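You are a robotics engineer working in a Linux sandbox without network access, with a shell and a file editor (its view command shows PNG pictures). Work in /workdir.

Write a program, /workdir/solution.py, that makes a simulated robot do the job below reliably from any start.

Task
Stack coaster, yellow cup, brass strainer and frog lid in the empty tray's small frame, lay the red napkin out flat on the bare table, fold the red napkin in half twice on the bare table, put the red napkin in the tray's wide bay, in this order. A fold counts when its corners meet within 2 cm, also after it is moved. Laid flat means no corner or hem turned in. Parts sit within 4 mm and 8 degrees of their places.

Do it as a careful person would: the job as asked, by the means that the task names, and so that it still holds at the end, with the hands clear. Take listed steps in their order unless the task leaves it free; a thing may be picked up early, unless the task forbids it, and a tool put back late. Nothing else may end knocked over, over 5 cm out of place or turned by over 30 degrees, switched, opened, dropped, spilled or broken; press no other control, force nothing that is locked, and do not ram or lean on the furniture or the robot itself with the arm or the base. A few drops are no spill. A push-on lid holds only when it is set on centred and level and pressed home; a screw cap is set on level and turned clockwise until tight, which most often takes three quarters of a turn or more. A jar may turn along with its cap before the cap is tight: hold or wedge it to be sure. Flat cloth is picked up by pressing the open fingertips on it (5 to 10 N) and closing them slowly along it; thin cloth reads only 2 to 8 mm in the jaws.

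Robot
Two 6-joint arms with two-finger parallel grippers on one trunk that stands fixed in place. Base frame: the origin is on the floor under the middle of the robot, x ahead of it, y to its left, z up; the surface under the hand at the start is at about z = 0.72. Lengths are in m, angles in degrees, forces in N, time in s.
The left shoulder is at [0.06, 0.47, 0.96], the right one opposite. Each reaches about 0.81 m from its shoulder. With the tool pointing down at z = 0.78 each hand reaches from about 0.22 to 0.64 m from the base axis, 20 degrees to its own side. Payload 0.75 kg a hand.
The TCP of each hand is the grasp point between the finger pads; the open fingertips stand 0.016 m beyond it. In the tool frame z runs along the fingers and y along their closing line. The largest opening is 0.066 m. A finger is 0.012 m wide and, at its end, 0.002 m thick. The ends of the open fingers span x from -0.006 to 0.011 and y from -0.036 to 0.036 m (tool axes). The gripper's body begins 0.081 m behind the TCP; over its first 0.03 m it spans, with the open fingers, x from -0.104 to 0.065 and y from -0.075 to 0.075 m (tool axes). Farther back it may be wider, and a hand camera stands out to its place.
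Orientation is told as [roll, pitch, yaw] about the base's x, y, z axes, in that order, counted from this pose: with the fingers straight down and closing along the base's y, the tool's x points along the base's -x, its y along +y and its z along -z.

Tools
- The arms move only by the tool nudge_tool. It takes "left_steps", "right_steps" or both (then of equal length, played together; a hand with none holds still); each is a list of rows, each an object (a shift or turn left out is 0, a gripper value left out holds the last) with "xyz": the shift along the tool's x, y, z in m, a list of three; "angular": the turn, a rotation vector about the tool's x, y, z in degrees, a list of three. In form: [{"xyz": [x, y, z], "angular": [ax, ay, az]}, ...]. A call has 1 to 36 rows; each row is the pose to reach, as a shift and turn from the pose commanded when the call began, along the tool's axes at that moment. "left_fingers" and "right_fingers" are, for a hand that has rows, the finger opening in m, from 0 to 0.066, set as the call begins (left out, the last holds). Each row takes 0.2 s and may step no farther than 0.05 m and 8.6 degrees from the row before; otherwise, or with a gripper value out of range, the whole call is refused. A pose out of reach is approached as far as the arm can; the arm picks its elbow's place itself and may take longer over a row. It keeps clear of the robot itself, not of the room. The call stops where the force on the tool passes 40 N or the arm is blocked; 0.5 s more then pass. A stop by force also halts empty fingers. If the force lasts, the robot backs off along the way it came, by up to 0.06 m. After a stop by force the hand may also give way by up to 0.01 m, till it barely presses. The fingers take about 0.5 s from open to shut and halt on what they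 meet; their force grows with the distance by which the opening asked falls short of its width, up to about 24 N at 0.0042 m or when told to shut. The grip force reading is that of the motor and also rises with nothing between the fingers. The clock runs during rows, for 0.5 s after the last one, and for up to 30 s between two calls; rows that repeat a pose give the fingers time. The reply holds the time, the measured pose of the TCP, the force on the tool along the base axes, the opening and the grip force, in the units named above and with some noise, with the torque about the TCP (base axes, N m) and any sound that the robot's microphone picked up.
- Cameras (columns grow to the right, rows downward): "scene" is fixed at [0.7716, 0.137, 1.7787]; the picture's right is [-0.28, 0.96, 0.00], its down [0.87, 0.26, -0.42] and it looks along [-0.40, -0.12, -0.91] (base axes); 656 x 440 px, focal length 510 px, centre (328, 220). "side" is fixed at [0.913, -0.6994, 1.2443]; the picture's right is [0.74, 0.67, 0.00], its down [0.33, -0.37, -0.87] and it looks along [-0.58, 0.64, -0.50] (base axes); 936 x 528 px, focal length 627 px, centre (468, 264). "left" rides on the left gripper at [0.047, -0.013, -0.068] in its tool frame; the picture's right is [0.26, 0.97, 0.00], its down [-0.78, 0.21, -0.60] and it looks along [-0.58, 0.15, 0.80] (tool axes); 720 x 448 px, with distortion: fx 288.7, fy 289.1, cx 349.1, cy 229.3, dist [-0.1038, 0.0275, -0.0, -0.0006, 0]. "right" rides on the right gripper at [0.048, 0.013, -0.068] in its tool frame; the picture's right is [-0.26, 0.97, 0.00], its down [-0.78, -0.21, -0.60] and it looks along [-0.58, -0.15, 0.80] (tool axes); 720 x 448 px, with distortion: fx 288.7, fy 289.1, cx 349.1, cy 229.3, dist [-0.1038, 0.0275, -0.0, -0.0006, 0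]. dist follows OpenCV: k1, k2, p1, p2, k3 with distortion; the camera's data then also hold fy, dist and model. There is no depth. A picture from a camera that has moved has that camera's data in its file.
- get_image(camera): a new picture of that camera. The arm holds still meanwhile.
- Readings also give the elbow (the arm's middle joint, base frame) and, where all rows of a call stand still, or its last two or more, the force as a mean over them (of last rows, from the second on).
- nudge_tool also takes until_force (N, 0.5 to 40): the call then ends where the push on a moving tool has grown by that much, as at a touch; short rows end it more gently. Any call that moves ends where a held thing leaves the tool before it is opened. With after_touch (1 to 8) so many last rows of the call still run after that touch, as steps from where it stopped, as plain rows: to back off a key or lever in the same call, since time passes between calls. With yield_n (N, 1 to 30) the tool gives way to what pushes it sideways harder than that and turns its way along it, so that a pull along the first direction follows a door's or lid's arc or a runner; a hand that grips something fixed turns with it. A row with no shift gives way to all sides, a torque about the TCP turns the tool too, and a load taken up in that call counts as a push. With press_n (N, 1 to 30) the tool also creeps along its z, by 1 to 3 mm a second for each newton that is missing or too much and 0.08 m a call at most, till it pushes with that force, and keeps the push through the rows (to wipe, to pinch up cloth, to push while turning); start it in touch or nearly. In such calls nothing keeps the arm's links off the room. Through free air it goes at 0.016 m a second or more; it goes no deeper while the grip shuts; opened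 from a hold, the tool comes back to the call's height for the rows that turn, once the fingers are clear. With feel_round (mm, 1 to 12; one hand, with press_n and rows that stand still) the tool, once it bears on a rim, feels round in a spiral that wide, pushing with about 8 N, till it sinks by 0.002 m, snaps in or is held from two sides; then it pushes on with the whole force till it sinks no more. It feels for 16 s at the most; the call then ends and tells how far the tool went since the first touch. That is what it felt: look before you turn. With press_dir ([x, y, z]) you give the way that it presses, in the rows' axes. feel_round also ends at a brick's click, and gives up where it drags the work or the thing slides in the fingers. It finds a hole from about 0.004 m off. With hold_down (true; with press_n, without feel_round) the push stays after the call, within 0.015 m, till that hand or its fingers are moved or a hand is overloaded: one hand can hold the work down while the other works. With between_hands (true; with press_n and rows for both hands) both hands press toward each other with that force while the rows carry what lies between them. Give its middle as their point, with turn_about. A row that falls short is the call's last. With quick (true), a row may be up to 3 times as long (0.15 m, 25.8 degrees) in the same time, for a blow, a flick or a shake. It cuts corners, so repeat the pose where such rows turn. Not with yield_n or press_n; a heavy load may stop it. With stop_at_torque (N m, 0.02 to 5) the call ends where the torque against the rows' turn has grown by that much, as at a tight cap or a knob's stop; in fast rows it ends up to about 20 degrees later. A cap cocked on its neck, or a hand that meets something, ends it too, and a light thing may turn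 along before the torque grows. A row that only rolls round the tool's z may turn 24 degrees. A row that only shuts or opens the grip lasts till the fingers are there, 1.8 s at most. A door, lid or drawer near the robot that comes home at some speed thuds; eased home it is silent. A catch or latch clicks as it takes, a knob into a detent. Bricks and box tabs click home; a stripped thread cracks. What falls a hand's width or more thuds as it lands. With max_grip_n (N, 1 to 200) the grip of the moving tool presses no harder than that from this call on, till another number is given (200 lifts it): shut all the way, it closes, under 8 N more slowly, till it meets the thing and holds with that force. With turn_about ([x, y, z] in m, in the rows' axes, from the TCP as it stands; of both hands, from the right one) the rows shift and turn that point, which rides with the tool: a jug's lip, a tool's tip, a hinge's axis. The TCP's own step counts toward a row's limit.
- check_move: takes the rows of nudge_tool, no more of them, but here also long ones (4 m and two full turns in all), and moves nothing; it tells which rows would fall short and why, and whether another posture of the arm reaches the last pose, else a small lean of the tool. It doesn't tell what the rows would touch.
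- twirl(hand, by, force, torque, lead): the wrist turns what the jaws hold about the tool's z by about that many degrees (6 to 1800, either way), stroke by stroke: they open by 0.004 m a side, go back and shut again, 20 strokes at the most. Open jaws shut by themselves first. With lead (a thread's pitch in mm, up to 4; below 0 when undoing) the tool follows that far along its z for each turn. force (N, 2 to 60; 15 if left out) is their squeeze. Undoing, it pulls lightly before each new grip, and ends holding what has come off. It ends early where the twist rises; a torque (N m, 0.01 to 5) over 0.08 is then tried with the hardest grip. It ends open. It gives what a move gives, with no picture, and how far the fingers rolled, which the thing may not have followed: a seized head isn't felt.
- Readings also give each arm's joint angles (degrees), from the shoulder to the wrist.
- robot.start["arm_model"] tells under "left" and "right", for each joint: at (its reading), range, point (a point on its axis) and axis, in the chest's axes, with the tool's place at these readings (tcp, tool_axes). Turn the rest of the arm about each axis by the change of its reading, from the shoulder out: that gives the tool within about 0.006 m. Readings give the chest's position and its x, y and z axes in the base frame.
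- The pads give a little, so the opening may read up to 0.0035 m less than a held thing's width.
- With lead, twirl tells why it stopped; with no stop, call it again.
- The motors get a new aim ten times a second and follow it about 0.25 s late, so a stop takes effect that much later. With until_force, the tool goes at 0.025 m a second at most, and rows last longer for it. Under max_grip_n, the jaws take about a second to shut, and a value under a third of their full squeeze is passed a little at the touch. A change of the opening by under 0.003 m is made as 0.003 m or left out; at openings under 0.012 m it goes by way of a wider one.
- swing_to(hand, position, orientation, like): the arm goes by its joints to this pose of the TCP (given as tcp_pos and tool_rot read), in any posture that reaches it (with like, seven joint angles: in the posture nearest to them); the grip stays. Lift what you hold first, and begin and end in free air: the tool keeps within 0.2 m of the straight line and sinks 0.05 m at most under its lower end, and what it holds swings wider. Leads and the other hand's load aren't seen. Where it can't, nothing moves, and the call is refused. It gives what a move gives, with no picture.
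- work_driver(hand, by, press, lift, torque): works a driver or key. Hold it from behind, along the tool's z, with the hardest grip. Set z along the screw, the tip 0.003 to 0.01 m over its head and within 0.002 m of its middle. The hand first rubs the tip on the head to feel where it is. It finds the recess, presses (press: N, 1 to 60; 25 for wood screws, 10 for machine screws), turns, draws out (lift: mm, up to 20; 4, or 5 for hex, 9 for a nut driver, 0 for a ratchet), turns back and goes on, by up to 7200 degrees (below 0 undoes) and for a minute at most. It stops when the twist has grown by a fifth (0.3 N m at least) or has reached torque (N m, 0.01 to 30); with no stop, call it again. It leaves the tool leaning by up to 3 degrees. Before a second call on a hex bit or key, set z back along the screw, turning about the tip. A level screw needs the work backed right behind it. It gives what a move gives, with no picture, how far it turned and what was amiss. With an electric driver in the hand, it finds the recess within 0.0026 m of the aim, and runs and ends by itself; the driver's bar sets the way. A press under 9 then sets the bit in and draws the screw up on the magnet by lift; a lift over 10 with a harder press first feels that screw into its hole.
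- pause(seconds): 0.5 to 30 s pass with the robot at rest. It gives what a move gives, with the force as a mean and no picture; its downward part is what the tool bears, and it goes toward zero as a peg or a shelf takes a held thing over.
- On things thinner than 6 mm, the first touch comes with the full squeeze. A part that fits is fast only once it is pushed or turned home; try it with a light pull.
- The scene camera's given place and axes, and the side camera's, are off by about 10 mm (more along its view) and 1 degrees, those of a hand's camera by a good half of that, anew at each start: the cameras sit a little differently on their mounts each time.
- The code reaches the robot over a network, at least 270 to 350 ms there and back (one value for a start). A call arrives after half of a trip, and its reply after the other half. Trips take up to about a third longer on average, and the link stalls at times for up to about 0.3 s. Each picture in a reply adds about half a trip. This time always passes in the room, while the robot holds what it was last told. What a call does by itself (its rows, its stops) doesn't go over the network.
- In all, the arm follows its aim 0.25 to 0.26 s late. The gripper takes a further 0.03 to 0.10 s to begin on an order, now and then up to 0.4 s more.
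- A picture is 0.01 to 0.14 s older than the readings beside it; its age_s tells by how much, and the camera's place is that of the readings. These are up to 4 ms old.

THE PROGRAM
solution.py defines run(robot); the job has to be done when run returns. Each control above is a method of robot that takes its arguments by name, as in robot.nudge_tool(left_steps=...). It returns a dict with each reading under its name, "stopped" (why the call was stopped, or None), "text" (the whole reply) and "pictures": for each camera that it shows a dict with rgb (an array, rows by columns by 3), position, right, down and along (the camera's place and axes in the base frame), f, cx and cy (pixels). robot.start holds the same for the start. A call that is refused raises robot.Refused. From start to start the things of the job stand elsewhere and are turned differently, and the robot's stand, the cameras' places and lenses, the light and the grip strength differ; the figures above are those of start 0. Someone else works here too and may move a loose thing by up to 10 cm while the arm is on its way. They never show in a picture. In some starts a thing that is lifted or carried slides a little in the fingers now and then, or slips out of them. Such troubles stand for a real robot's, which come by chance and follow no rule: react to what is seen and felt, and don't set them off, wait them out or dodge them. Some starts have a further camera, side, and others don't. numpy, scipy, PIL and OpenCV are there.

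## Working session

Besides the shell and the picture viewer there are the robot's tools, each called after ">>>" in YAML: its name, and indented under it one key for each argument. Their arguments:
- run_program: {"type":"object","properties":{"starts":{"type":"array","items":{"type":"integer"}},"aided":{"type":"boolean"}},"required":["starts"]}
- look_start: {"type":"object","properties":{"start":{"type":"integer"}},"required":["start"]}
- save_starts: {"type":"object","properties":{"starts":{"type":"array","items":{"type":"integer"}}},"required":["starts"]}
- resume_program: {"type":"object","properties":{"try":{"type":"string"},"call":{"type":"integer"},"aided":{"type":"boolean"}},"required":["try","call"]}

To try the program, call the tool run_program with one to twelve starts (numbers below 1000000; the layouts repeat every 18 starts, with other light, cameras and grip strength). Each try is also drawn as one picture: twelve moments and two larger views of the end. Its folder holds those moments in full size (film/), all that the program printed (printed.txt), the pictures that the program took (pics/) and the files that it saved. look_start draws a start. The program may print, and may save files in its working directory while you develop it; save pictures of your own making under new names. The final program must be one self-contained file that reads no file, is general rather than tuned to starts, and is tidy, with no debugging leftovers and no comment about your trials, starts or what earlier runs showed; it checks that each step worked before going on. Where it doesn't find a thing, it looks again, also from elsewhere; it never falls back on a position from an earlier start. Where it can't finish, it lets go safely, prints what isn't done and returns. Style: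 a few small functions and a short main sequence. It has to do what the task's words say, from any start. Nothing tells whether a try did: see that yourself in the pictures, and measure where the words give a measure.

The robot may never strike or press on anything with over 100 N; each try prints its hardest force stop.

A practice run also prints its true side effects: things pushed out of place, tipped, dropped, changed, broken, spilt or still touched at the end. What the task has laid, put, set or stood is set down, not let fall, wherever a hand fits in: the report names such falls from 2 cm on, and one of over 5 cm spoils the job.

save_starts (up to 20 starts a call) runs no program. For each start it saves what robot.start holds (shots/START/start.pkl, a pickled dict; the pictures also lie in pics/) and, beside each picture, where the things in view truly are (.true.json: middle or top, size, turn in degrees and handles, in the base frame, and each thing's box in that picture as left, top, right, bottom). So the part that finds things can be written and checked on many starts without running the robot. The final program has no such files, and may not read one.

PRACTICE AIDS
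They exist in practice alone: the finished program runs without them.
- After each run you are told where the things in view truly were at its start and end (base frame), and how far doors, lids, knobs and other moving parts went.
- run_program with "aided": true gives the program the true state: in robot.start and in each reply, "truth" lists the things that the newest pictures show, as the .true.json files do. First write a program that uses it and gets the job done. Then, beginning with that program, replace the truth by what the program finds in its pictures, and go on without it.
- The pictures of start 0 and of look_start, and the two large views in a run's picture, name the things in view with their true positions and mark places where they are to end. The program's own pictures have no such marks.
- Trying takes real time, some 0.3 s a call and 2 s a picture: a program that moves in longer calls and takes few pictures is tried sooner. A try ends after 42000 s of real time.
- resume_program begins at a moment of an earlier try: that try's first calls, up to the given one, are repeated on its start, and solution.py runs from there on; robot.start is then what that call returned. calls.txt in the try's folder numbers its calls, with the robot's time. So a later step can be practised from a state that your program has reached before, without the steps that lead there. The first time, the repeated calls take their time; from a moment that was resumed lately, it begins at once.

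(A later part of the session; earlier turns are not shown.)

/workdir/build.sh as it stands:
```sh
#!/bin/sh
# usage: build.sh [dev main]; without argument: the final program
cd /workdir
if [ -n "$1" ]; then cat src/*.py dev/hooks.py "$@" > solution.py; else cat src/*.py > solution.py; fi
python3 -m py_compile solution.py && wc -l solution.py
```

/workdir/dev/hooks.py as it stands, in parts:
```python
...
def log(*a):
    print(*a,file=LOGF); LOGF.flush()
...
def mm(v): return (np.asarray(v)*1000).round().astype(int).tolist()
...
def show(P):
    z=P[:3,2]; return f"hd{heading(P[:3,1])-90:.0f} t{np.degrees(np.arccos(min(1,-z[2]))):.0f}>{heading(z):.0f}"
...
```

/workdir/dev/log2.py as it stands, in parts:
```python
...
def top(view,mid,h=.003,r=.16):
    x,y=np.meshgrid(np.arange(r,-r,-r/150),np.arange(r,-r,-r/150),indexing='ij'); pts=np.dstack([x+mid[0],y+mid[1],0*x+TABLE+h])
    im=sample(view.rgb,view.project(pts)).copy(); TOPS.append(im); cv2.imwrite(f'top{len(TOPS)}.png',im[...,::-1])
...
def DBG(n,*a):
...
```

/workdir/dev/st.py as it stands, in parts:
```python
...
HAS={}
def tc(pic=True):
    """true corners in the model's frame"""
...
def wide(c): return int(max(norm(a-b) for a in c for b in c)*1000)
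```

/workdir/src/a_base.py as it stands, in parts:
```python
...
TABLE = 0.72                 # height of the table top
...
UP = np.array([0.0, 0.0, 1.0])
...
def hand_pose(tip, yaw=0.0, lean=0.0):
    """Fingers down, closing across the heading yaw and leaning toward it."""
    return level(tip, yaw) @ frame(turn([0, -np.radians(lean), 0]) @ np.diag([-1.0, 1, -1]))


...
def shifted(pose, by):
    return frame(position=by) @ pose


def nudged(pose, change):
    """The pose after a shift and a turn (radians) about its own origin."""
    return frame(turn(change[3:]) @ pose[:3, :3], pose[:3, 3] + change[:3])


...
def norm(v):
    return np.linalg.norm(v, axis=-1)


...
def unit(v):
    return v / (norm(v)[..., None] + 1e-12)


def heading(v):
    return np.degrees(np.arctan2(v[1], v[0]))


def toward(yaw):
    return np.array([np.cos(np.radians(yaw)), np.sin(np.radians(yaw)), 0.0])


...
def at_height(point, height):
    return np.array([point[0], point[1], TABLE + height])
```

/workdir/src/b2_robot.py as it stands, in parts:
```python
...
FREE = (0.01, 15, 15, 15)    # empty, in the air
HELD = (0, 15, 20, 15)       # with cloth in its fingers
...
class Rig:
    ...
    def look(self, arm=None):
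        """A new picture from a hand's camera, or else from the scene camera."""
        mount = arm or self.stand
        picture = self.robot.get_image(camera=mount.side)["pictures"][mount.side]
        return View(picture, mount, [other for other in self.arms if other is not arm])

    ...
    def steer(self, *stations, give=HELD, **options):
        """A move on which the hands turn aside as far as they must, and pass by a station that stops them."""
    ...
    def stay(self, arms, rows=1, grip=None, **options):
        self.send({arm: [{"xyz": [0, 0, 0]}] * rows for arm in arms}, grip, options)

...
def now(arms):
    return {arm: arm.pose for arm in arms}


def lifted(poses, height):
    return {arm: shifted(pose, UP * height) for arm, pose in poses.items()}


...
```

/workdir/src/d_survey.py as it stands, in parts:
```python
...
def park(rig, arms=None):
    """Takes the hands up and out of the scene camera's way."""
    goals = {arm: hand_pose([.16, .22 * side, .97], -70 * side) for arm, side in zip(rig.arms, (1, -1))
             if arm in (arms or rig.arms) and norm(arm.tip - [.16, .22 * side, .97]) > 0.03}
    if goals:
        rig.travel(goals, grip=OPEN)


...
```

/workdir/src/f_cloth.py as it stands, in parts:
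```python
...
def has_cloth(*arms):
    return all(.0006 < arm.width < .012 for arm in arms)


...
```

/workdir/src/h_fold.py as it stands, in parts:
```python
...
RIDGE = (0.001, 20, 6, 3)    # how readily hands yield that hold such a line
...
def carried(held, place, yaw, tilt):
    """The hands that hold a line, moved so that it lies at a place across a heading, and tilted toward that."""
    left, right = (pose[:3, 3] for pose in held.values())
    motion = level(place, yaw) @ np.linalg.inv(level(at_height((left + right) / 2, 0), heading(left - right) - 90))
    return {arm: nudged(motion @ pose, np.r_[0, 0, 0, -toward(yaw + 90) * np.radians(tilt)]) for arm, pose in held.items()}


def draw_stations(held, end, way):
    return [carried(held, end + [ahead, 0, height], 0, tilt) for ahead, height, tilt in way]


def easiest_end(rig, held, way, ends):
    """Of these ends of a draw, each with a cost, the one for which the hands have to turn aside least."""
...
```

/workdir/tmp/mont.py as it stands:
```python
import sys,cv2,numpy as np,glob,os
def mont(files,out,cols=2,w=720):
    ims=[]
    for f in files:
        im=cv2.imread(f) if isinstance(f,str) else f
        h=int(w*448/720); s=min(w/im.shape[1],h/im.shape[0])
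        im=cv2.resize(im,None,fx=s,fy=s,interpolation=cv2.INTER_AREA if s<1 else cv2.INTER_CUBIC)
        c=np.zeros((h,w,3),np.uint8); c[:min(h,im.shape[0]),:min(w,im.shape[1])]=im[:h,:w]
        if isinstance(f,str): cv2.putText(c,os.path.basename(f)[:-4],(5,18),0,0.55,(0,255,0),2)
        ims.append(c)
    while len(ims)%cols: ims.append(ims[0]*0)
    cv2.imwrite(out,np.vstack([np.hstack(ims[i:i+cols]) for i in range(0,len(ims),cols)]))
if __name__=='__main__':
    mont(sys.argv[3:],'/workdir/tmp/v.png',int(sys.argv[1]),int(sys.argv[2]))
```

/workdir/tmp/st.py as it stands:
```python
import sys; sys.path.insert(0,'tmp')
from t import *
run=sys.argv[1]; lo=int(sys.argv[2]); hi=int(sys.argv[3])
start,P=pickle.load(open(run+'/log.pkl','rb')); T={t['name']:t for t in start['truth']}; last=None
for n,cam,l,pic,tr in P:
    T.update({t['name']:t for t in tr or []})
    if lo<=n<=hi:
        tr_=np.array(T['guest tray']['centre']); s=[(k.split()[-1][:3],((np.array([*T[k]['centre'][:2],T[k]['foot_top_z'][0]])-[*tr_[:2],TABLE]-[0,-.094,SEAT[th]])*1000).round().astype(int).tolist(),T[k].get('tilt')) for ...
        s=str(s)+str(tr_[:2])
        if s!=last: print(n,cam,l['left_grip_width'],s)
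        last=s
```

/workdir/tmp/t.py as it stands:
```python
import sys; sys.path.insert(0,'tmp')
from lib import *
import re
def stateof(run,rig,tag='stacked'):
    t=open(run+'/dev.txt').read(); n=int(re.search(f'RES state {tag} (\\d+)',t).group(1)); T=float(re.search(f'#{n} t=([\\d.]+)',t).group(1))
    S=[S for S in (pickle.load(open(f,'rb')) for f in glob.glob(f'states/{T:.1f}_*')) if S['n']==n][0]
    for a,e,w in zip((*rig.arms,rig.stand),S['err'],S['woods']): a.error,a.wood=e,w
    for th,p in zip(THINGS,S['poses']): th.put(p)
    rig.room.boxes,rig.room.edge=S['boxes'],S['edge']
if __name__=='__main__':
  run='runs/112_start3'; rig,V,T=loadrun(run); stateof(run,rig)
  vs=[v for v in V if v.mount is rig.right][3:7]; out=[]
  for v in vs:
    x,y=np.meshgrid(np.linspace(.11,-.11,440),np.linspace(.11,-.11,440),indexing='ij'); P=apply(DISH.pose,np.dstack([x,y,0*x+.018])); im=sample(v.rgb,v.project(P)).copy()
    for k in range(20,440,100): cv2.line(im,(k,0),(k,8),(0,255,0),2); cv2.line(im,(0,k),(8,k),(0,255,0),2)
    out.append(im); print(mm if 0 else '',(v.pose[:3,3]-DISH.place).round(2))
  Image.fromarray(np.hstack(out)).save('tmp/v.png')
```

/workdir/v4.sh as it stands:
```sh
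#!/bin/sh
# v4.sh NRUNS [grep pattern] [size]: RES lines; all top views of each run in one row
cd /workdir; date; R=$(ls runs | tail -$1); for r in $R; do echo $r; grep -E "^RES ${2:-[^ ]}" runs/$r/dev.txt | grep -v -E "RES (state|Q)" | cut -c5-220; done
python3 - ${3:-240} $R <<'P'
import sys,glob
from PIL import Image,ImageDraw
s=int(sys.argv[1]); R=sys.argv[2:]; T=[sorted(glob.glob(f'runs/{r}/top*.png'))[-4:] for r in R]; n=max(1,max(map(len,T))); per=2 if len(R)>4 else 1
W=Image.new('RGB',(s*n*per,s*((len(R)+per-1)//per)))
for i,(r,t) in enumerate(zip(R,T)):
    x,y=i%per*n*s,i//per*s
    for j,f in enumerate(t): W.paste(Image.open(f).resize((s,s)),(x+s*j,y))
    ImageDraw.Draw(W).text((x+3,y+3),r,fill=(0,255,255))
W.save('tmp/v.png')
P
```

```bash
cd /workdir; cat bak/h_fold_cfold.py | head -150
```

```text
# ---------------------------------------------------------------- folding the napkin
P = {}


class Strip:
    """A frame along the open edge of the once folded napkin, from near to far; mirrored if side is -1."""

    def __init__(self, origin, yaw, side):
        self.origin, self.yaw, self.side = at_height(origin, 0), yaw, side
        self.along, self.across = toward(yaw), toward(self.heading(90))

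    def heading(self, yaw):
        return self.yaw + self.side * yaw

    def at(self, along, across, height=0.0):
        return self.origin + self.along * along + self.across * across + UP * height

    def arms(self, rig):
        """The arm on the open side and the arm on the crease's side."""
        return rig.arms[::self.side]

    def local(self, points):
        return (points - self.origin) @ np.c_[self.along, self.across]


def plan_strip(rig):
    """The place for the first fold from which the hands reach all further steps most easily."""
    def cost(strip):
        opener, creaser = strip.arms(rig)
        reaches = [(opener, .255, -.15, .63, .75), (opener, .255, -.014, .55, .71), (opener, .134, .08, .47, .58),
                   (creaser, .014, .055, .63, .765), (creaser, .014, -.014, .55, .71), (creaser, .134, -.226, .47, .58)]
        return sum((max(0, norm((strip.at(along, across) - arm.shoulder)[:2]) - easy) / (hard - easy)) ** 3
                   for arm, along, across, easy, hard in reaches) + (strip.yaw / 150) ** 2 - strip.side / 15

    def fits(strip):
        edges = [[strip.at(along, across) for along in np.linspace(0, SIDE, 9)] for across in (0, -.126, .055)]
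        tops = [rig.room.top_near(point, margin) for edge, margin in zip(edges, (.035, .043, .005)) for point in edge]
        return (min(edges[0][0][0], edges[1][0][0]) > max(rig.room.edge + .018, .265) and max(tops) == TABLE
                and middle_grips(rig, strip, np.array(edges)[:2, 3:6:2])[1] < .0005)

    strips = [Strip([x, y], yaw, side) for x in rig.room.edge + np.arange(.02, .11, .01) for yaw in range(-30, 31, 5)
              for y in np.arange(DISH.place[1] + .1, TRAY.place[1] - .16, .01) for side in (1, -1)]
    strip = next(filter(fits, sorted(strips, key=cost)), None)
    if strip is None:
        raise Trouble("no room on the table to fold the napkin")
    return strip


def hang_and_land(rig, start, strip):
    """Lifts the held hem, turns it to the strip and draws the napkin's lower half onto the table there."""
    middle, yaw = strip.at(SIDE / 2, 0), strip.heading(-90)
    first, last = start + [.05, 0, 0], middle - toward(yaw) * .06
    turning = [hem(rig, first + (last - first) * [share, share ** 2, 0], yaw * share, 0, .29)
               for share in np.linspace(1 / 6, 1, 6)]
    rig.steer(lifted(now(rig.arms), .04), hem(rig, start, 0, .03, .18), *turning, give=(0.002, 15, 20, 15), free=False)
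    rig.steer(hem(rig, middle, yaw, -.055, .27, half=HOLD + P.get('pull', .007)), give=(0.001, 15, 20, 15), speed=0.05, free=False)
    half = norm(rig.left.tip - rig.right.tip) / 2 - P.get('slack', 0)
    rig.steer(*[hem(rig, middle, yaw, *station, half) for station in ((-.05, .245, 10), (0, .22, 10), (.07, .195, -20))],
              give=(0.001, 15, 20, 15), speed=0.1)
    return half


def lower_corners(rig, guesses, within):
    """The corners that lie on the table under the hands, each from the nearest camera that shows it."""
    views, found = [rig.look(arm) for arm in (*rig.arms, None)], []
    for guess in guesses:
        tips = (Outline(view, guess, within + .03, .002).tip_near(guess, within, span=16, widest=115)
                for view in sorted(views, key=lambda view: norm(view.pose[:3, 3] - guess)))
        found.append(next(filter(None, tips), [guess])[0])
    return np.array(found)


def fold_once(rig, corners):
    """Folds the flat napkin in half and returns the strip's frame."""
    strip, yaw = plan_strip(rig), heading(corners[0] - corners[1]) - 90
    if not pinch_corners(rig, {rig.left: (corners[0], yaw - 45), rig.right: (corners[1], yaw + 45)}):
        return None
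    half = hang_and_land(rig, corners[:2].mean(0), strip)
    ends = [strip.at(SIDE, 0), strip.origin][::strip.side]
    for within, way in ((.06, [(.09, .18, 0), (.153, .097, 10), (.133, .105, 10)]), (.06, [(.093, .095, 0), (.05, .068, -15)]),
                        (.025, [(.031, .043, 0), (P.get('s1', .012), P.get('z1', .014), 10)])):
        ends = lower_corners(rig, ends, within)
        rig.steer(*[hem(rig, ends.mean(0), heading(ends[0] - ends[1]) - 90, *station, half) for station in way],
                  give=(.006 * (within > .05), 15, 20, 15), speed=within + .01)
    let_go(rig, rig.arms)
    far, near = ends[::strip.side]
    return Strip(near, heading(far - near), strip.side)


def long_side(rig, strip, sign, along):
    """The rim of the open side (sign 1) or of the crease (-1) in the strip's frame, as the hand on that side sees it."""
    arm = strip.arms(rig)[sign < 0]
    park(rig, [strip.arms(rig)[sign > 0]])
    rig.travel({arm: aimed(strip.at(along, sign * .055 - .065), strip.heading(-90 * sign), 0, .09)}, over=.07, grip=.06)
    outline = Outline(rig.look(arm), strip.at(along, -.065), .12, .0035 - .0015 * sign)
    rim = strip.local(outline.rim[outline.real])
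    return rim[sign * (rim[:, 1] + .065) > .025]


def rim_points(strip, rim, middle, spread):
    """Two points on a long side's rim, this far either way from a place along it."""
    near = rim[np.abs(rim[:, 0] - middle) < spread + .008]
    if len(near) < 40:
        raise Trouble("the folded napkin is not where it was laid")
    line = np.polyfit(*near.T, 1)
    return np.array([strip.at(along, np.polyval(line, along), .002) for along in (middle - spread, middle + spread)])


def middle_of(rig, strip, sign):
    """Two points on the rim of a long side, evenly about its middle."""
    near, far, between_ = (long_side(rig, strip, sign, along) for along in (.015, SIDE - .015, SIDE / 2))
    ends = [max(rim, key=lambda point: point @ [way, .3 * sign], default=[0])[0] for rim, way in ((near, -1), (far, 1))]
    HAS.setdefault('ends', []).append(mm(ends))
    return rim_points(strip, between_, np.mean(ends) + P.get('mid', .008), .027)


def rim_pose(strip, sign, points, inset, lean):
    """A hand that leans in over a long side, with the lowest corners of its fingertips just inside two points."""
    inward = heading(points[1] - points[0]) - 90 * sign * strip.side
    return hand_pose(points.mean(0) + toward(inward) * inset, inward, lean) @ frame(position=[-.011, 0, 0])


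def press_crease(rig, strip, points):
    """Presses the strip's crease flat."""
    arm = strip.arms(rig)[1]
    for along in (0, -.09, .09):
        goal = {arm: rim_pose(strip, -1, points + unit(points[1] - points[0]) * along, .005, 15)}
        if rig.ease([goal, lifted(goal, .035)], LEVEL, .045)[1] > .002:
            continue
        rig.steer(lifted(goal, .035), give=LEVEL, grip=.045)
        rig.steer(goal, give=LEVEL, speed=0.04, free=False)
        rig.press(arm, 10, 4)
        rig.steer(lifted(goal, .035))


def land(rig, arm, goal):
    """Presses the open fingertips on the cloth, again and again until they are centred on the goal."""
    aim = goal
    for attempt in range(4):
        rig.move(lifted({arm: aim}, .03))
        rig.move({arm: aim}, speed=0.04, free=False)
        rig.press(arm, P.get('f', 10), 3)
        miss = (arm.tip - goal[:3, 3]) * [1, 1, 0]
        if abs(miss @ goal[:3, 1]) < .0012 and norm(miss) < .003:
            break
        aim = shifted(aim, -miss)
```

```bash
cd /workdir && ls runs/143_start53 runs/143_start53/film runs/143_start53/pics | head -80; tail -40 runs/143_start53/calls.txt | cut -c1-150; cat dev/hooks.py
```

```text
runs/143_start53:
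calls.txt
dev.txt
film
film.png
log.pkl
pics
printed.txt
solution.py
top1.png

runs/143_start53/film:
00_329s.png
01_346s.png
02_346s.png
03_369s.png
04_389s.png
05_400s.png
06_400s.png
07_401s.png
08_423s.png
09_452s.png
10_452s.png
11_473s.png

runs/143_start53/pics:
219_left.json
219_left.png
220_right.json
220_right.png
222_left.json
222_left.png
223_right.json
223_right.png
242_side.json
242_side.png
251_side.json
251_side.png
254_scene.json
254_scene.png
255_scene.json
255_scene.png
257_left.json
257_left.png
258_right.json
258_right.png
260_left.json
260_left.png
261_right.json
261_right.png
277_side.json
277_side.png
279_side.json
279_side.png
281_side.json
281_side.png
283_side.json
283_side.png
292_side.json
292_side.png
211 395.5 s nudge_tool
212 400.1 s nudge_tool
213 400.4 s get_image
214 401.2 s get_image
215 406.0 s nudge_tool
216 406.4 s get_image
217 406.9 s get_image
218 410.0 s nudge_tool
219 410.3 s get_image
220 410.8 s get_image
221 415.0 s nudge_tool
222 416.0 s nudge_tool
223 417.7 s nudge_tool
224 419.1 s nudge_tool
225 420.3 s nudge_tool
226 421.8 s nudge_tool
227 423.2 s nudge_tool
228 424.4 s nudge_tool
229 425.9 s nudge_tool
230 427.3 s nudge_tool
231 428.4 s nudge_tool
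232 430.2 s nudge_tool
233 431.6 s nudge_tool
234 433.8 s nudge_tool
235 434.1 s get_image
236 436.1 s nudge_tool
237 436.4 s get_image
238 438.5 s nudge_tool
239 438.8 s get_image
240 440.2 s nudge_tool
241 440.5 s get_image
242 452.0 s nudge_tool
243 454.5 s nudge_tool
244 460.5 s nudge_tool
245 466.6 s nudge_tool
246 468.3 s nudge_tool
247 470.1 s nudge_tool
248 471.3 s nudge_tool
249 471.7 s get_image
250 472.9 s nudge_tool
# ---- dev hooks
import sys, re, pickle, os, time, builtins, traceback
np.set_printoptions(precision=4,suppress=True,linewidth=200)
T0=time.time(); LOGF=open('dev.txt','w')
def log(*a):
    print(*a,file=LOGF); LOGF.flush()
class Spy:
    def __init__(s,robot):
        s.r=robot; s.start=robot.start; s.Refused=robot.Refused; s.n=0; s.T={}; s.last=robot.start; s.see(robot.start); s.pics=[]
    def see(s,r):
        for t in r.get('truth',[]) or []: s.T[t['name']]=t
    def nudge_tool(s,**k):
        s.n+=1; r=s.r.nudge_tool(**k); s.see(r); s.last=r
        hs=[h for h in ('left','right') if h+'_steps' in k]
        log(f"#{s.n} t={r['t']} rt={time.time()-T0:.0f}",len(k[hs[0]+'_steps']),{a:b for a,b in k.items() if 'steps' not in a},*[f"{h[0]}:{r[h+'_tcp_pos']}{r[h+'_tool_rot']} F{r[h+'_force']} w{r[h+'_grip_width']}" for h in hs],r['stopped'] or '',[l for l in r['text'].split('\n') if not re.match(r't:|(left|right)_(tcp_pos|tool_rot|force|torque|grip_width|grip_force|joint angles|elbow):|chest |stops so|\w+ joints allow',l)] or '')
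        return r
    def get_image(s,**k):
        s.n+=1; r=s.r.get_image(**k); s.see(r); log(f'#{s.n} pic',k)
        s.pics.append((s.n,k['camera'],{a:b for a,b in s.last.items() if a not in('pictures','arm_model')},{a:b for a,b in r['pictures'][k['camera']].items() if a!='rgb'},r.get('truth')))
        return r
    def __getattr__(s,a):
        def f(**k):
            s.n+=1; r=getattr(s.r,a)(**k); log(f'#{s.n}',a,r['text'][:300] if a=='check_move' else ''); return r
        return f
def load_cal(rig,run):
    for arm in rig.arms:
        p=pickle.load(open(f'/workdir/{run}/p2_{arm.side}.pkl','rb'))[0]
        arm.error=np.r_[p[:6],p[18:21],p[6:12]]
        arm.error[4]+=p[16]*0.0
def nap(R,*cams):
    for c in cams or ['scene']: R.get_image(camera=c)
    t=R.T['red napkin']; log('NAP',t['own_corners'],t['lies_open'],t['top_z']); return np.array(t['own_corners'])
JL=[]
_move=Rig.move
def _spy_move(self,*st,**k):
    pre={a:(a.joints.copy(),a.play.copy()) for a in st[0]}; ok=_move(self,*st,**k)
    for a,g in st[-1].items():
        log('   miss',a.side[0],((a.tip-g[:3,3])*1000).round(1))
    return ok
Rig.move=_spy_move
def devrig(robot,run='runs/003_start0',start=0):
    R=Spy(robot)
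    if 'arm_model' not in R.start:
        log('no arm model'); R.start=dict(R.start); R.start['arm_model']=pickle.load(open(f'/workdir/shots/{start}/start.pkl','rb'))['arm_model']
    rig=Rig(R)
    if run: load_cal(rig,run)
    import glob,json
    T={t['name']:t for f in glob.glob(f'/workdir/shots/{start}/pics/*.true.json') for t in json.load(open(f))['things']}
    t=np.array(T['guest tray']['centre']); d=T['bamboo dish']; room=rig.room
    room.put('tray',t,[.095,.14,.008]); room.put('stack',[t[0],t[1]-.0915,.775],[.026,.026,.055])
    room.put('dish',d['centre'],[.086,.086,.011],d['yaw']); room.put('crate',[t[0]+.115+.2,t[1]+.04+.2,.875],[.2,.2,.155])
    return R,rig
def diag(c,i):
    d=unit(unit((c[i-1]-c[i])*[1,1,0])+unit((c[(i+1)%4]-c[i])*[1,1,0])); return d
def sides(c): return (norm((c-np.roll(c,-1,0))[:,:2])*1000).round(), (norm((c-np.roll(c,2,0))[:2,:2])*1000).round()
def hview(R,arm): return View(R.get_image(camera=arm.side)['pictures'][arm.side],arm)
def redpts(v,h=.002):
    t=v.tints-v.mount.wood; m=((t[...,0]-t[...,1]>.3)&(v.rgb[...,0]>50)&(t[...,1]<.05)).astype(np.uint8); m=cv2.morphologyEx(m,cv2.MORPH_OPEN,np.ones((3,3)))
    cs=cv2.findContours(m,cv2.RETR_EXTERNAL,cv2.CHAIN_APPROX_NONE)[0]
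    return v.ground(max(cs,key=cv2.contourArea)[:,0],h)
def popq():
    L=open('/workdir/dev/q.txt').read().strip().split('\n'); open('/workdir/dev/q.txt','w').write('\n'.join(L[1:])+'\n'); log('RES Q',L[0]); return eval(L[0])
EDGE=.011; FLOOR={'left':.0005,'right':.005}
def cpose(p,yaw,lean):
    g=hand_pose(np.zeros(3),yaw,lean); return shifted(g,np.array(p)-apply(g,[EDGE,0,0]))
def spose(a,corner,yaw,lean,bite,z=0):
    for le in np.arange(lean,61,2.):
        inn=min(.017,.003/np.tan(np.radians(max(le,1))))
        g=cpose(at_height(np.array([corner[0],corner[1],0])+toward(yaw)*(bite-inn),FLOOR[a.side]+z),yaw,le)
        if norm(apply(g,[0,0,-.216])-a.shoulder)<.572: return g
    log('RES FAR',a.side,corner,yaw,z); return g
def up(G,z): return {a:shifted(g,UP*z) for a,g in G.items()}
def dsweep(R,rig,G,w=.05,press=6,pic=False,**k):
    rig.move(up(G,.06),up(G,.02),grip=w); rig.move(up(G,-.001),speed=.05,free=False)
    for a,g in G.items():
        d0=(a.tip-g[:3,3])*1000
        rig.press(a,press,3); d1=(a.tip-g[:3,3])*1000
        if pic: R.get_image(camera=a.side)
        rig.press(a,press,2,0)
        log('RES sweep',a.side,d0.round(),d1.round(),((a.tip-g[:3,3])*1000).round(),'w',a.width)
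        if pic: R.get_image(camera=a.side)
    return all(a.width>.0006 for a in G)
def pair(rig,mid,psi,half,z,lean,bite=.023,spread=45):
    """poses that put the held corners at mid +- half across heading psi"""
    mid=np.array([mid[0],mid[1],0]); le=lean if np.ndim(lean) else (lean,lean)
    return {a:spose(a,mid+s*half*toward(psi+90),psi-s*spread,l,bite,z) for a,s,l in zip(rig.arms,(1,-1),le)}
def seecorner(R,a,guess,yaw,h=.004,r=.05):
    P=redpts(hview(R,a),h); P=P[norm((P-guess)[:,:2])<r]; p=P[np.argmin(P@toward(yaw))]; log('RES see',a.side,((p-guess)*1000).round()[:2]); return p
def scenepts(R):
    return redpts(View(R.get_image(camera='scene')['pictures']['scene'],Stand()))
def span(rig): return norm(rig.left.tip-rig.right.tip)
def rpose(a,p,yaw,lean):
    """nearest pose in reach"""
    best=None
    for dy in (0,10,-10,20,-20,30,-30,40,-40):
        for le in np.arange(lean,50,3.):
            g=hand_pose(p,yaw+dy,le)
            if norm(apply(g,[0,0,-.216])-a.shoulder)<.57:
                cost=abs(dy)+1.2*(le-lean)
                if best is None or cost<best[0]: best=(cost,g)
                break
    if best is None: log('RES FAR',a.side,p); return g
    return best[1]
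def tips(rig,mid,psi,half,z,lean,spread=45):
    return {a:rpose(a,at_height(np.array([*mid[:2],0])+s*half*toward(psi+90),z+FLOOR[a.side]),psi-s*spread,lean) for a,s in zip(rig.arms,(1,-1))}
def spread4(c): return (max(norm(a-b) for a in c for b in c)*1000).round(), ((c-c.mean(0))*1000).round().tolist()
def tilted(tip,yaw,to,tilt):
    """heading yaw, fingers tilted toward heading `to`"""
    return frame(turn(-toward(to+90)*np.radians(tilt))@hand_pose(tip,yaw)[:3,:3],tip)
def mm(v): return (np.asarray(v)*1000).round().astype(int).tolist()
def loc(v,psi): return mm(np.asarray(v)@level([0,0,0],psi)[:3,:3])
def show(P):
    z=P[:3,2]; return f"hd{heading(P[:3,1])-90:.0f} t{np.degrees(np.arccos(min(1,-z[2]))):.0f}>{heading(z):.0f}"
_ease=Rig.ease
def _spy_ease(self,st,*a,**k):
    e,w=_ease(self,st,*a,**k); log('RES  STRAIN' if w>.003 and sys._getframe(1).f_code.co_name=='steer' else '   ease',round(w*1000,1),[show(p) for p in e[-1].values()]); return e,w
Rig.ease=_spy_ease
def rolled(a,low,h,tilt,w,cam=1):
    """lower fingertip at low, pointing toward heading h"""
    v=toward(h)*np.cos(np.radians(tilt))+UP*np.sin(np.radians(tilt))
    return tilted(np.array(low)+v*(w/2+.002),h+90*cam,h,tilt)
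NAMES={'guest tray':TRAY,'bamboo dish':DISH,'wooden coaster':COASTER,'yellow guest cup':CUP,'brass strainer':STRAINER,'frog lid':LID}

TN={v:k for k,v in NAMES.items()}; SPY=[]
def tfoot(th):
    t=SPY[0].T.get(TN[th]); return np.array([*t['centre'][:2],t['foot_top_z'][0]]) if t else np.full(3,np.nan)
def trel(th):
    """true foot relative to the true seat"""
    t=SPY[0].T.get(TN[th]); return mm(tfoot(th)-tfoot(TRAY)-[0,-.094,SEAT[th]]),t.get('tilt'),round(wrap(t['yaw']+90,180),1) if th is COASTER else ''
def wrapfn(name,after):
    f=globals()[name]
    def g(*a,**k):
        try: r=f(*a,**k)
        except Trouble as e: log('RES',name,'Trouble',e); raise
        try: after(r,*a,**k)
        except Exception: log('RES hookerr',traceback.format_exc()[-300:])
        return r
    globals()[name]=g
def dump(R): pickle.dump(({k:v for k,v in R.start.items() if k!='pictures'},R.pics),open('log.pkl','wb'))
```

```bash
cd /workdir && grep "RES state" runs/14[1-3]*/dev.txt; cat > dev/x23.py <<'E'
# stepwise draw of tent 2
def inline(rig,name):
    c=tc(); L,R_=rig.left.tip,rig.right.tip; u=unit((L-R_)*[1,1,0]); f=np.cross(u,UP)
    log('RES',name,'span',mm([norm(L-R_)]),'z',mm([L[2]-TABLE,R_[2]-TABLE]),[mm([(p-L)@f,(p-L)@u,p[2]-TABLE]) for p in c[HAS['o1']]],[show(x.pose) for x in rig.arms])
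def draw_down(rig, way, ends, pull=0.0):
    pull=P.get('pull2',0.)
    line = rig.left.tip - rig.right.tip
    inline(rig,'pinched')
    held = {arm: shifted(arm.pose, unit(line) * pull * side) for arm, side in zip(rig.arms, (1, -1))}
    (ahead, height, tilt), yaw, end = way[0], heading(line) - 90, easiest_end(rig, held, way, ends)
    first, last = at_height(rig.right.tip + line / 2, height), end + [ahead, 0, height]
    rig.steer(lifted(held, .03), give=RIDGE, speed=0.08); inline(rig,'up3')
    rig.steer(lifted(held, .08), give=RIDGE, speed=0.08); inline(rig,'up8')
    rig.steer(lifted(held, height - .005), give=RIDGE, speed=0.08); inline(rig,'hang')
    rig.steer(*[carried(held, first + (last - first) * share ** 2, yaw * (1 - share), tilt * share)
                for share in (.25, .5, .75, 1)], give=RIDGE, speed=0.1); inline(rig,'over')
    for st in draw_stations(held, end, way[1:]):
        rig.steer(st, give=RIDGE, speed=0.06); inline(rig,'draw')
    DBG('down', end)
    kept = has_cloth(*rig.arms)
    rig.stay(rig.arms, grip=.025); inline(rig,'open')
    rig.steer({arm: shifted(arm.pose, [-.012, 0, .03]) for arm in rig.arms}, speed=0.05)
    rig.steer(lifted(now(rig.arms), .05), give=FREE); park(rig); top(rig.look(),end+[.06,0,0],.01,.12)
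    return kept
E
./build.sh dev/st.py dev/log2.py dev/x21.py dev/x23.py; cat > dev/q.txt <<'E'
dict(stop='t2')
dict(stop='t2')
E
```

```text
runs/141_start36/dev.txt:RES state t1 217
runs/141_start36/dev.txt:RES state t2 262
runs/142_start0/dev.txt:RES state t1 211
runs/142_start0/dev.txt:RES state t2 262
runs/143_start53/dev.txt:RES state t1 211
runs/143_start53/dev.txt:RES state t2 250
1822 solution.py
```

>>> resume_program:
  try: "runs/143_start53"
  call: 211
  aided: true

```text
start 53: the program ran to its end; ended at 490 s after 51 calls; force stops 0; side effects: none; picture: runs/144_start53/film.png
truly, at the start (base frame, m): wooden coaster middle [0.534, 0.303, 0.728], turned 107.0 degrees; yellow guest cup middle [0.534, 0.176, 0.745], turned 163.0 degrees; brass strainer middle [0.458, 0.067, 0.736], turned 55.0 degrees; frog lid middle [0.287, 0.162, 0.737], turned -83.0 degrees; red napkin middle [0.323, -0.311, 0.738], its own corners [[0.264, -0.223, 0.749], [0.231, -0.357, 0.748], [0.383, -0.4, 0.725], [0.41, -0.252, 0.73]], 31% lying open; bare table top [0.443, 0.09, 0.72], turned -90.0 degrees; tray's wide bay top [0.335, 0.414, 0.726], turned -90.0 degrees; bamboo dish middle [0.325, -0.312, 0.731], turned -102.0 degrees; guest tray middle [0.335, 0.37, 0.728], turned -90.0 degrees; spare wooden slat middle [0.642, 0.435, 0.886], turned -90.0 degrees
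truly, at the end (base frame, m): wooden coaster middle [0.336, 0.274, 0.734], turned 90.0 degrees; yellow guest cup middle [0.337, 0.274, 0.765], turned 157.0 degrees; brass strainer middle [0.338, 0.276, 0.784], turned 66.0 degrees; frog lid middle [0.338, 0.277, 0.811], turned -40.0 degrees; red napkin middle [0.398, 0.049, 0.725], its own corners [[0.451, 0.136, 0.721], [0.46, 0.108, 0.721], [0.484, 0.094, 0.721], [0.467, 0.112, 0.725]], 29% lying open; bare table top [0.443, 0.09, 0.72], turned -90.0 degrees; tray's wide bay top [0.335, 0.414, 0.726], turned -90.0 degrees; bamboo dish middle [0.326, -0.312, 0.731], turned -102.0 degrees; guest tray middle [0.335, 0.37, 0.728], turned -90.0 degrees
truly, parts that move: tea scale tare button slides from 0 (shut) to 2 (open) mm: -0 at the start, -0 to -0 on the way, -0 at the end
```

```bash
cd /workdir && ./v4.sh 1 . 400 | cut -c1-250; python3 tmp/mont.py 4 420 $(ls runs/144_start53/pics/*side.png | tail -13 | head -12)
```

```text
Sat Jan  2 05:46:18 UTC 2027
144_start53
P {'stop': 't2'}
 overview 0.0359 [137, 284] 0 0.92 [132, 273, 129, 277] (0.49, 0.739)
 ends 1 0 [[-140, -4], [140, 4]] [] rim [1] 125
 ends 2 3 [[-142, 0], [142, 0]] [[-139, 0, 1], [-138, 3, 7], [132, -14, 1], [141, 1, 5]] rim [-1] 126
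 grips [ 5 35] [0, 101]
 before [133, 141, -138, -138]
pinch [6.5, 8.1] hand [-2, 7] z [1, -2] moved [-31, -35, 18, 23] now [104, 108, -119, -112]
pinched span [101] z [3, 6] [[-105, 10, 1], [-111, 28, 5], [119, -3, 1], [112, 5, 5]] ['hd3 t6>-4', 'hd4 t36>5']
up3 span [101] z [16, 19] [[-103, 11, 2], [-107, 29, 6], [118, -14, 1], [109, -2, 6]] ['hd3 t5>7', 'hd3 t35>3']
up8 span [99] z [83, 85] [[-56, 10, 1], [-59, 29, 3], [78, -7, 1], [65, 4, 4]] ['hd3 t5>-4', 'hd4 t36>5']
hang span [100] z [140, 143] [[-11, 5, 33], [-18, 23, 30], [11, -12, 15], [18, 5, 35]] ['hd3 t7>-21', 'hd3 t36>5']
over span [98] z [149, 147] [[-5, 7, 39], [-16, 20, 35], [25, -15, 23], [22, 5, 43]] ['hd-264 t23>14', 'hd-265 t39>72']
draw span [99] z [118, 121] [[-4, 3, 7], [-20, 16, 4], [21, -18, 1], [19, 0, 11]] ['hd-265 t22>16', 'hd-264 t39>73']
draw span [104] z [86, 89] [[41, -4, 1], [23, 23, 1], [69, -19, 1], [70, -2, 2]] ['hd-265 t16>22', 'hd-265 t37>77']
draw span [103] z [77, 78] [[59, -2, 1], [43, 25, 1], [88, -15, 1], [76, 4, 3]] ['hd-265 t16>20', 'hd-264 t37>77']
draw span [100] z [54, 59] [[84, 0, 1], [70, 27, 1], [112, -15, 1], [96, 4, 4]] ['hd-265 t18>17', 'hd-264 t38>71']
draw span [98] z [26, 29] [[100, 4, 1], [91, 32, 1], [126, -10, 1], [108, 8, 5]] ['hd-265 t12>20', 'hd-264 t35>78']
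 down [0.36  0.056] [98] ['hd-265 t12>20', 'hd-264 t35>78']
open span [99] z [26, 28] [[102, 5, 1], [92, 32, 1], [126, -8, 1], [110, 9, 5]] ['hd-265 t12>20', 'hd-264 t35>78']
F2 1 53 53 [[-6, -5, 1], [-15, 24, 1], [18, -19, 1], [2, -1, 5]] [111, 55]
```

View /workdir/tmp/v.png

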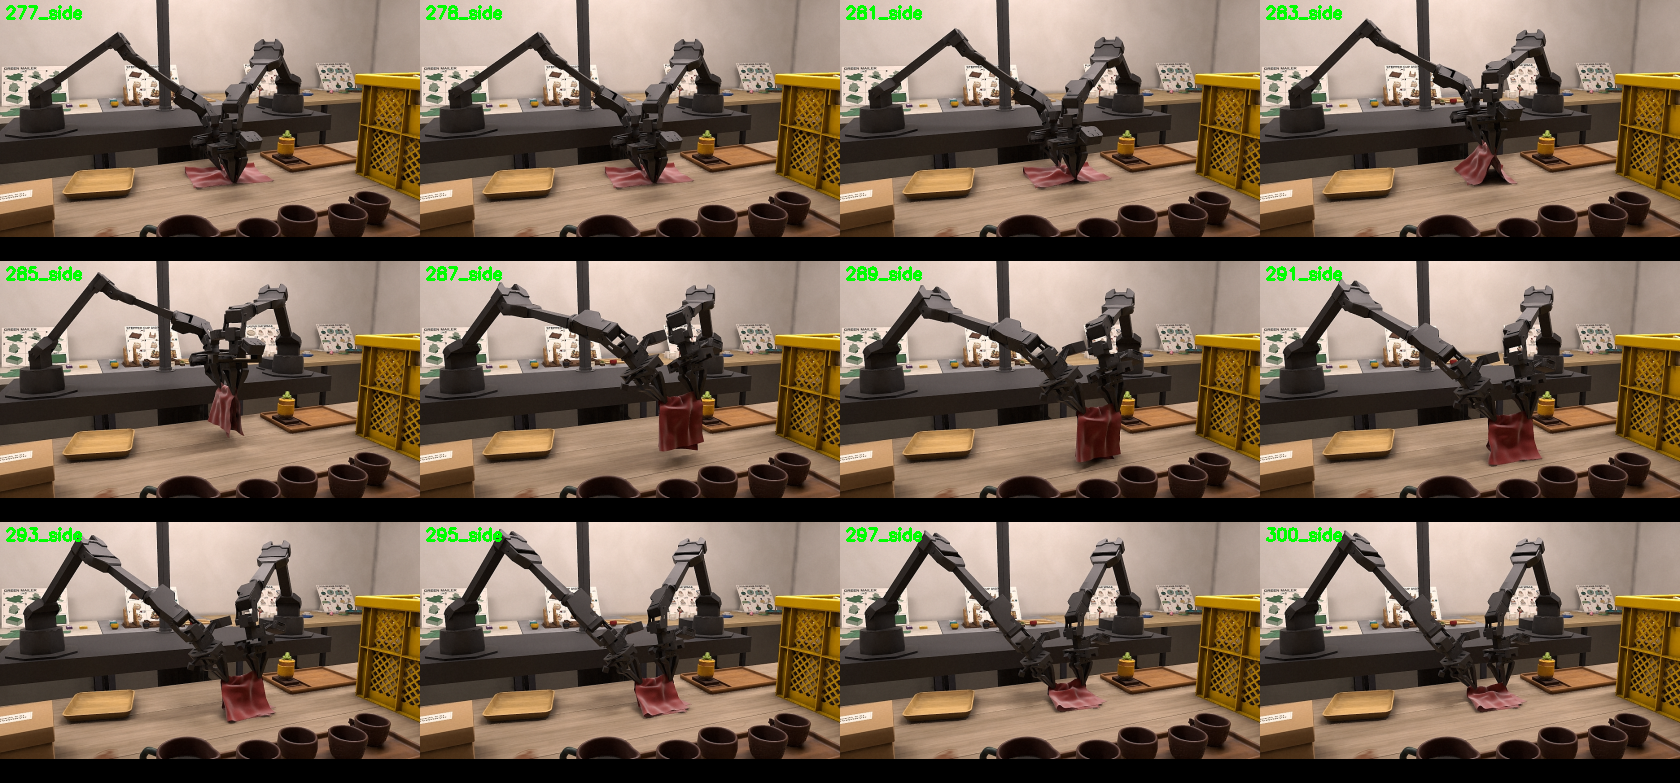

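```bash
cd /workdir
cat > dev/x24.py <<'E'
# tent 2, then hang by the centre alone
def inhand(rig,arm,name):
    c=tc(); p=arm.tip; log('RES',name,'z',mm([p[2]-TABLE]),'w',arm.width,[mm([*(q-p)[:2],q[2]-TABLE]) for q in c[HAS['o1']]],wide(c),show(arm.pose))
def side_tilt(tip,yaw,lean,tilt):
    return nudged(hand_pose(tip,yaw,lean),np.r_[0,0,0,-toward(90)*np.radians(tilt)])
def draw_down(rig, way, ends, pull=0.0):
    line = rig.left.tip - rig.right.tip; held=now(rig.arms); L,R_=rig.arms
    (ahead, height, tilt), yaw, end = way[0], heading(line) - 90, easiest_end(rig, held, way, ends)
    first, last = at_height(rig.right.tip + line / 2, height), end + [ahead, 0, height]
    rig.steer(lifted(held, .03), give=RIDGE, speed=0.08)
    rig.steer(lifted(held, height - .005), give=RIDGE, speed=0.08)
    rig.steer(*[carried(held, first + (last - first) * share ** 2+UP*.07*share, yaw * (1 - share), 0)
                for share in (.25, .5, .75, 1)], give=RIDGE, speed=0.1); inhand(rig,R_,'over')
    rig.steer({L:shifted(L.pose,[0,-.025,-.06])},speed=.08,give=HELD) if P.get('ease',0) else 0
    rig.stay([L],grip=.03); rig.steer({L:shifted(L.pose,[0,.05,.03])},give=FREE); park(rig,[L]); inhand(rig,R_,'alone')
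    y=end[1]-.03; le=P.get('lean',-5); e=at_height([.31,y],0); HAS['end']=e
    def st(a,h,t): return {R_:side_tilt(e+[a,0,h],90,le,t)}
    rig.steer(st(.25,.21,10),give=RIDGE,speed=.08); inhand(rig,R_,'hang')
    for a,h,t in ((.24,.175,15),(.19,.14,15),(.13,.11,20),(.06,.065,30),(0,.02,35)):
        rig.steer(st(a,h,t),give=RIDGE,speed=.06); inhand(rig,R_,'draw')
    rig.stay([R_], grip=.025)
    rig.steer({R_: shifted(R_.pose, [-.012, 0, .03])}, speed=0.05)
    rig.steer(lifted(now([R_]), .05), give=FREE); park(rig); top(rig.look(),e+[.08,0,0],.01,.13)
    return True
E
./build.sh dev/st.py dev/log2.py dev/x21.py dev/x24.py; cat > dev/q.txt <<'E'
dict(stop='t2')
dict(stop='t2')
E
```

```text
1822 solution.py
```

>>> resume_program:
  try: "runs/143_start53"
  call: 211
  aided: true

```text
start 53: the program ran to its end; ended at 504 s after 54 calls; force stops 0; side effects: none; picture: runs/145_start53/film.png
truly, at the start (base frame, m): wooden coaster middle [0.534, 0.303, 0.728], turned 107.0 degrees; yellow guest cup middle [0.534, 0.176, 0.745], turned 163.0 degrees; brass strainer middle [0.458, 0.067, 0.736], turned 55.0 degrees; frog lid middle [0.287, 0.162, 0.737], turned -83.0 degrees; red napkin middle [0.323, -0.311, 0.738], its own corners [[0.264, -0.223, 0.749], [0.231, -0.357, 0.748], [0.383, -0.4, 0.725], [0.41, -0.252, 0.73]], 31% lying open; bare table top [0.443, 0.09, 0.72], turned -90.0 degrees; tray's wide bay top [0.335, 0.414, 0.726], turned -90.0 degrees; bamboo dish middle [0.325, -0.312, 0.731], turned -102.0 degrees; guest tray middle [0.335, 0.37, 0.728], turned -90.0 degrees; spare wooden slat middle [0.642, 0.435, 0.886], turned -90.0 degrees
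truly, at the end (base frame, m): wooden coaster middle [0.336, 0.274, 0.734], turned 90.0 degrees; yellow guest cup middle [0.337, 0.274, 0.765], turned 157.0 degrees; brass strainer middle [0.338, 0.276, 0.784], turned 66.0 degrees; frog lid middle [0.338, 0.277, 0.811], turned -40.0 degrees; red napkin middle [0.37, 0.026, 0.729], its own corners [[0.444, 0.037, 0.721], [0.446, 0.039, 0.736], [0.463, -0.001, 0.721], [0.463, 0.018, 0.725]], 27% lying open; bare table top [0.443, 0.09, 0.72], turned -90.0 degrees; tray's wide bay top [0.335, 0.414, 0.726], turned -90.0 degrees; bamboo dish middle [0.326, -0.312, 0.731], turned -102.0 degrees; guest tray middle [0.335, 0.37, 0.728], turned -90.0 degrees
truly, parts that move: tea scale tare button slides from 0 (shut) to 2 (open) mm: -0 at the start, -0 to -0 on the way, -0 at the end
```

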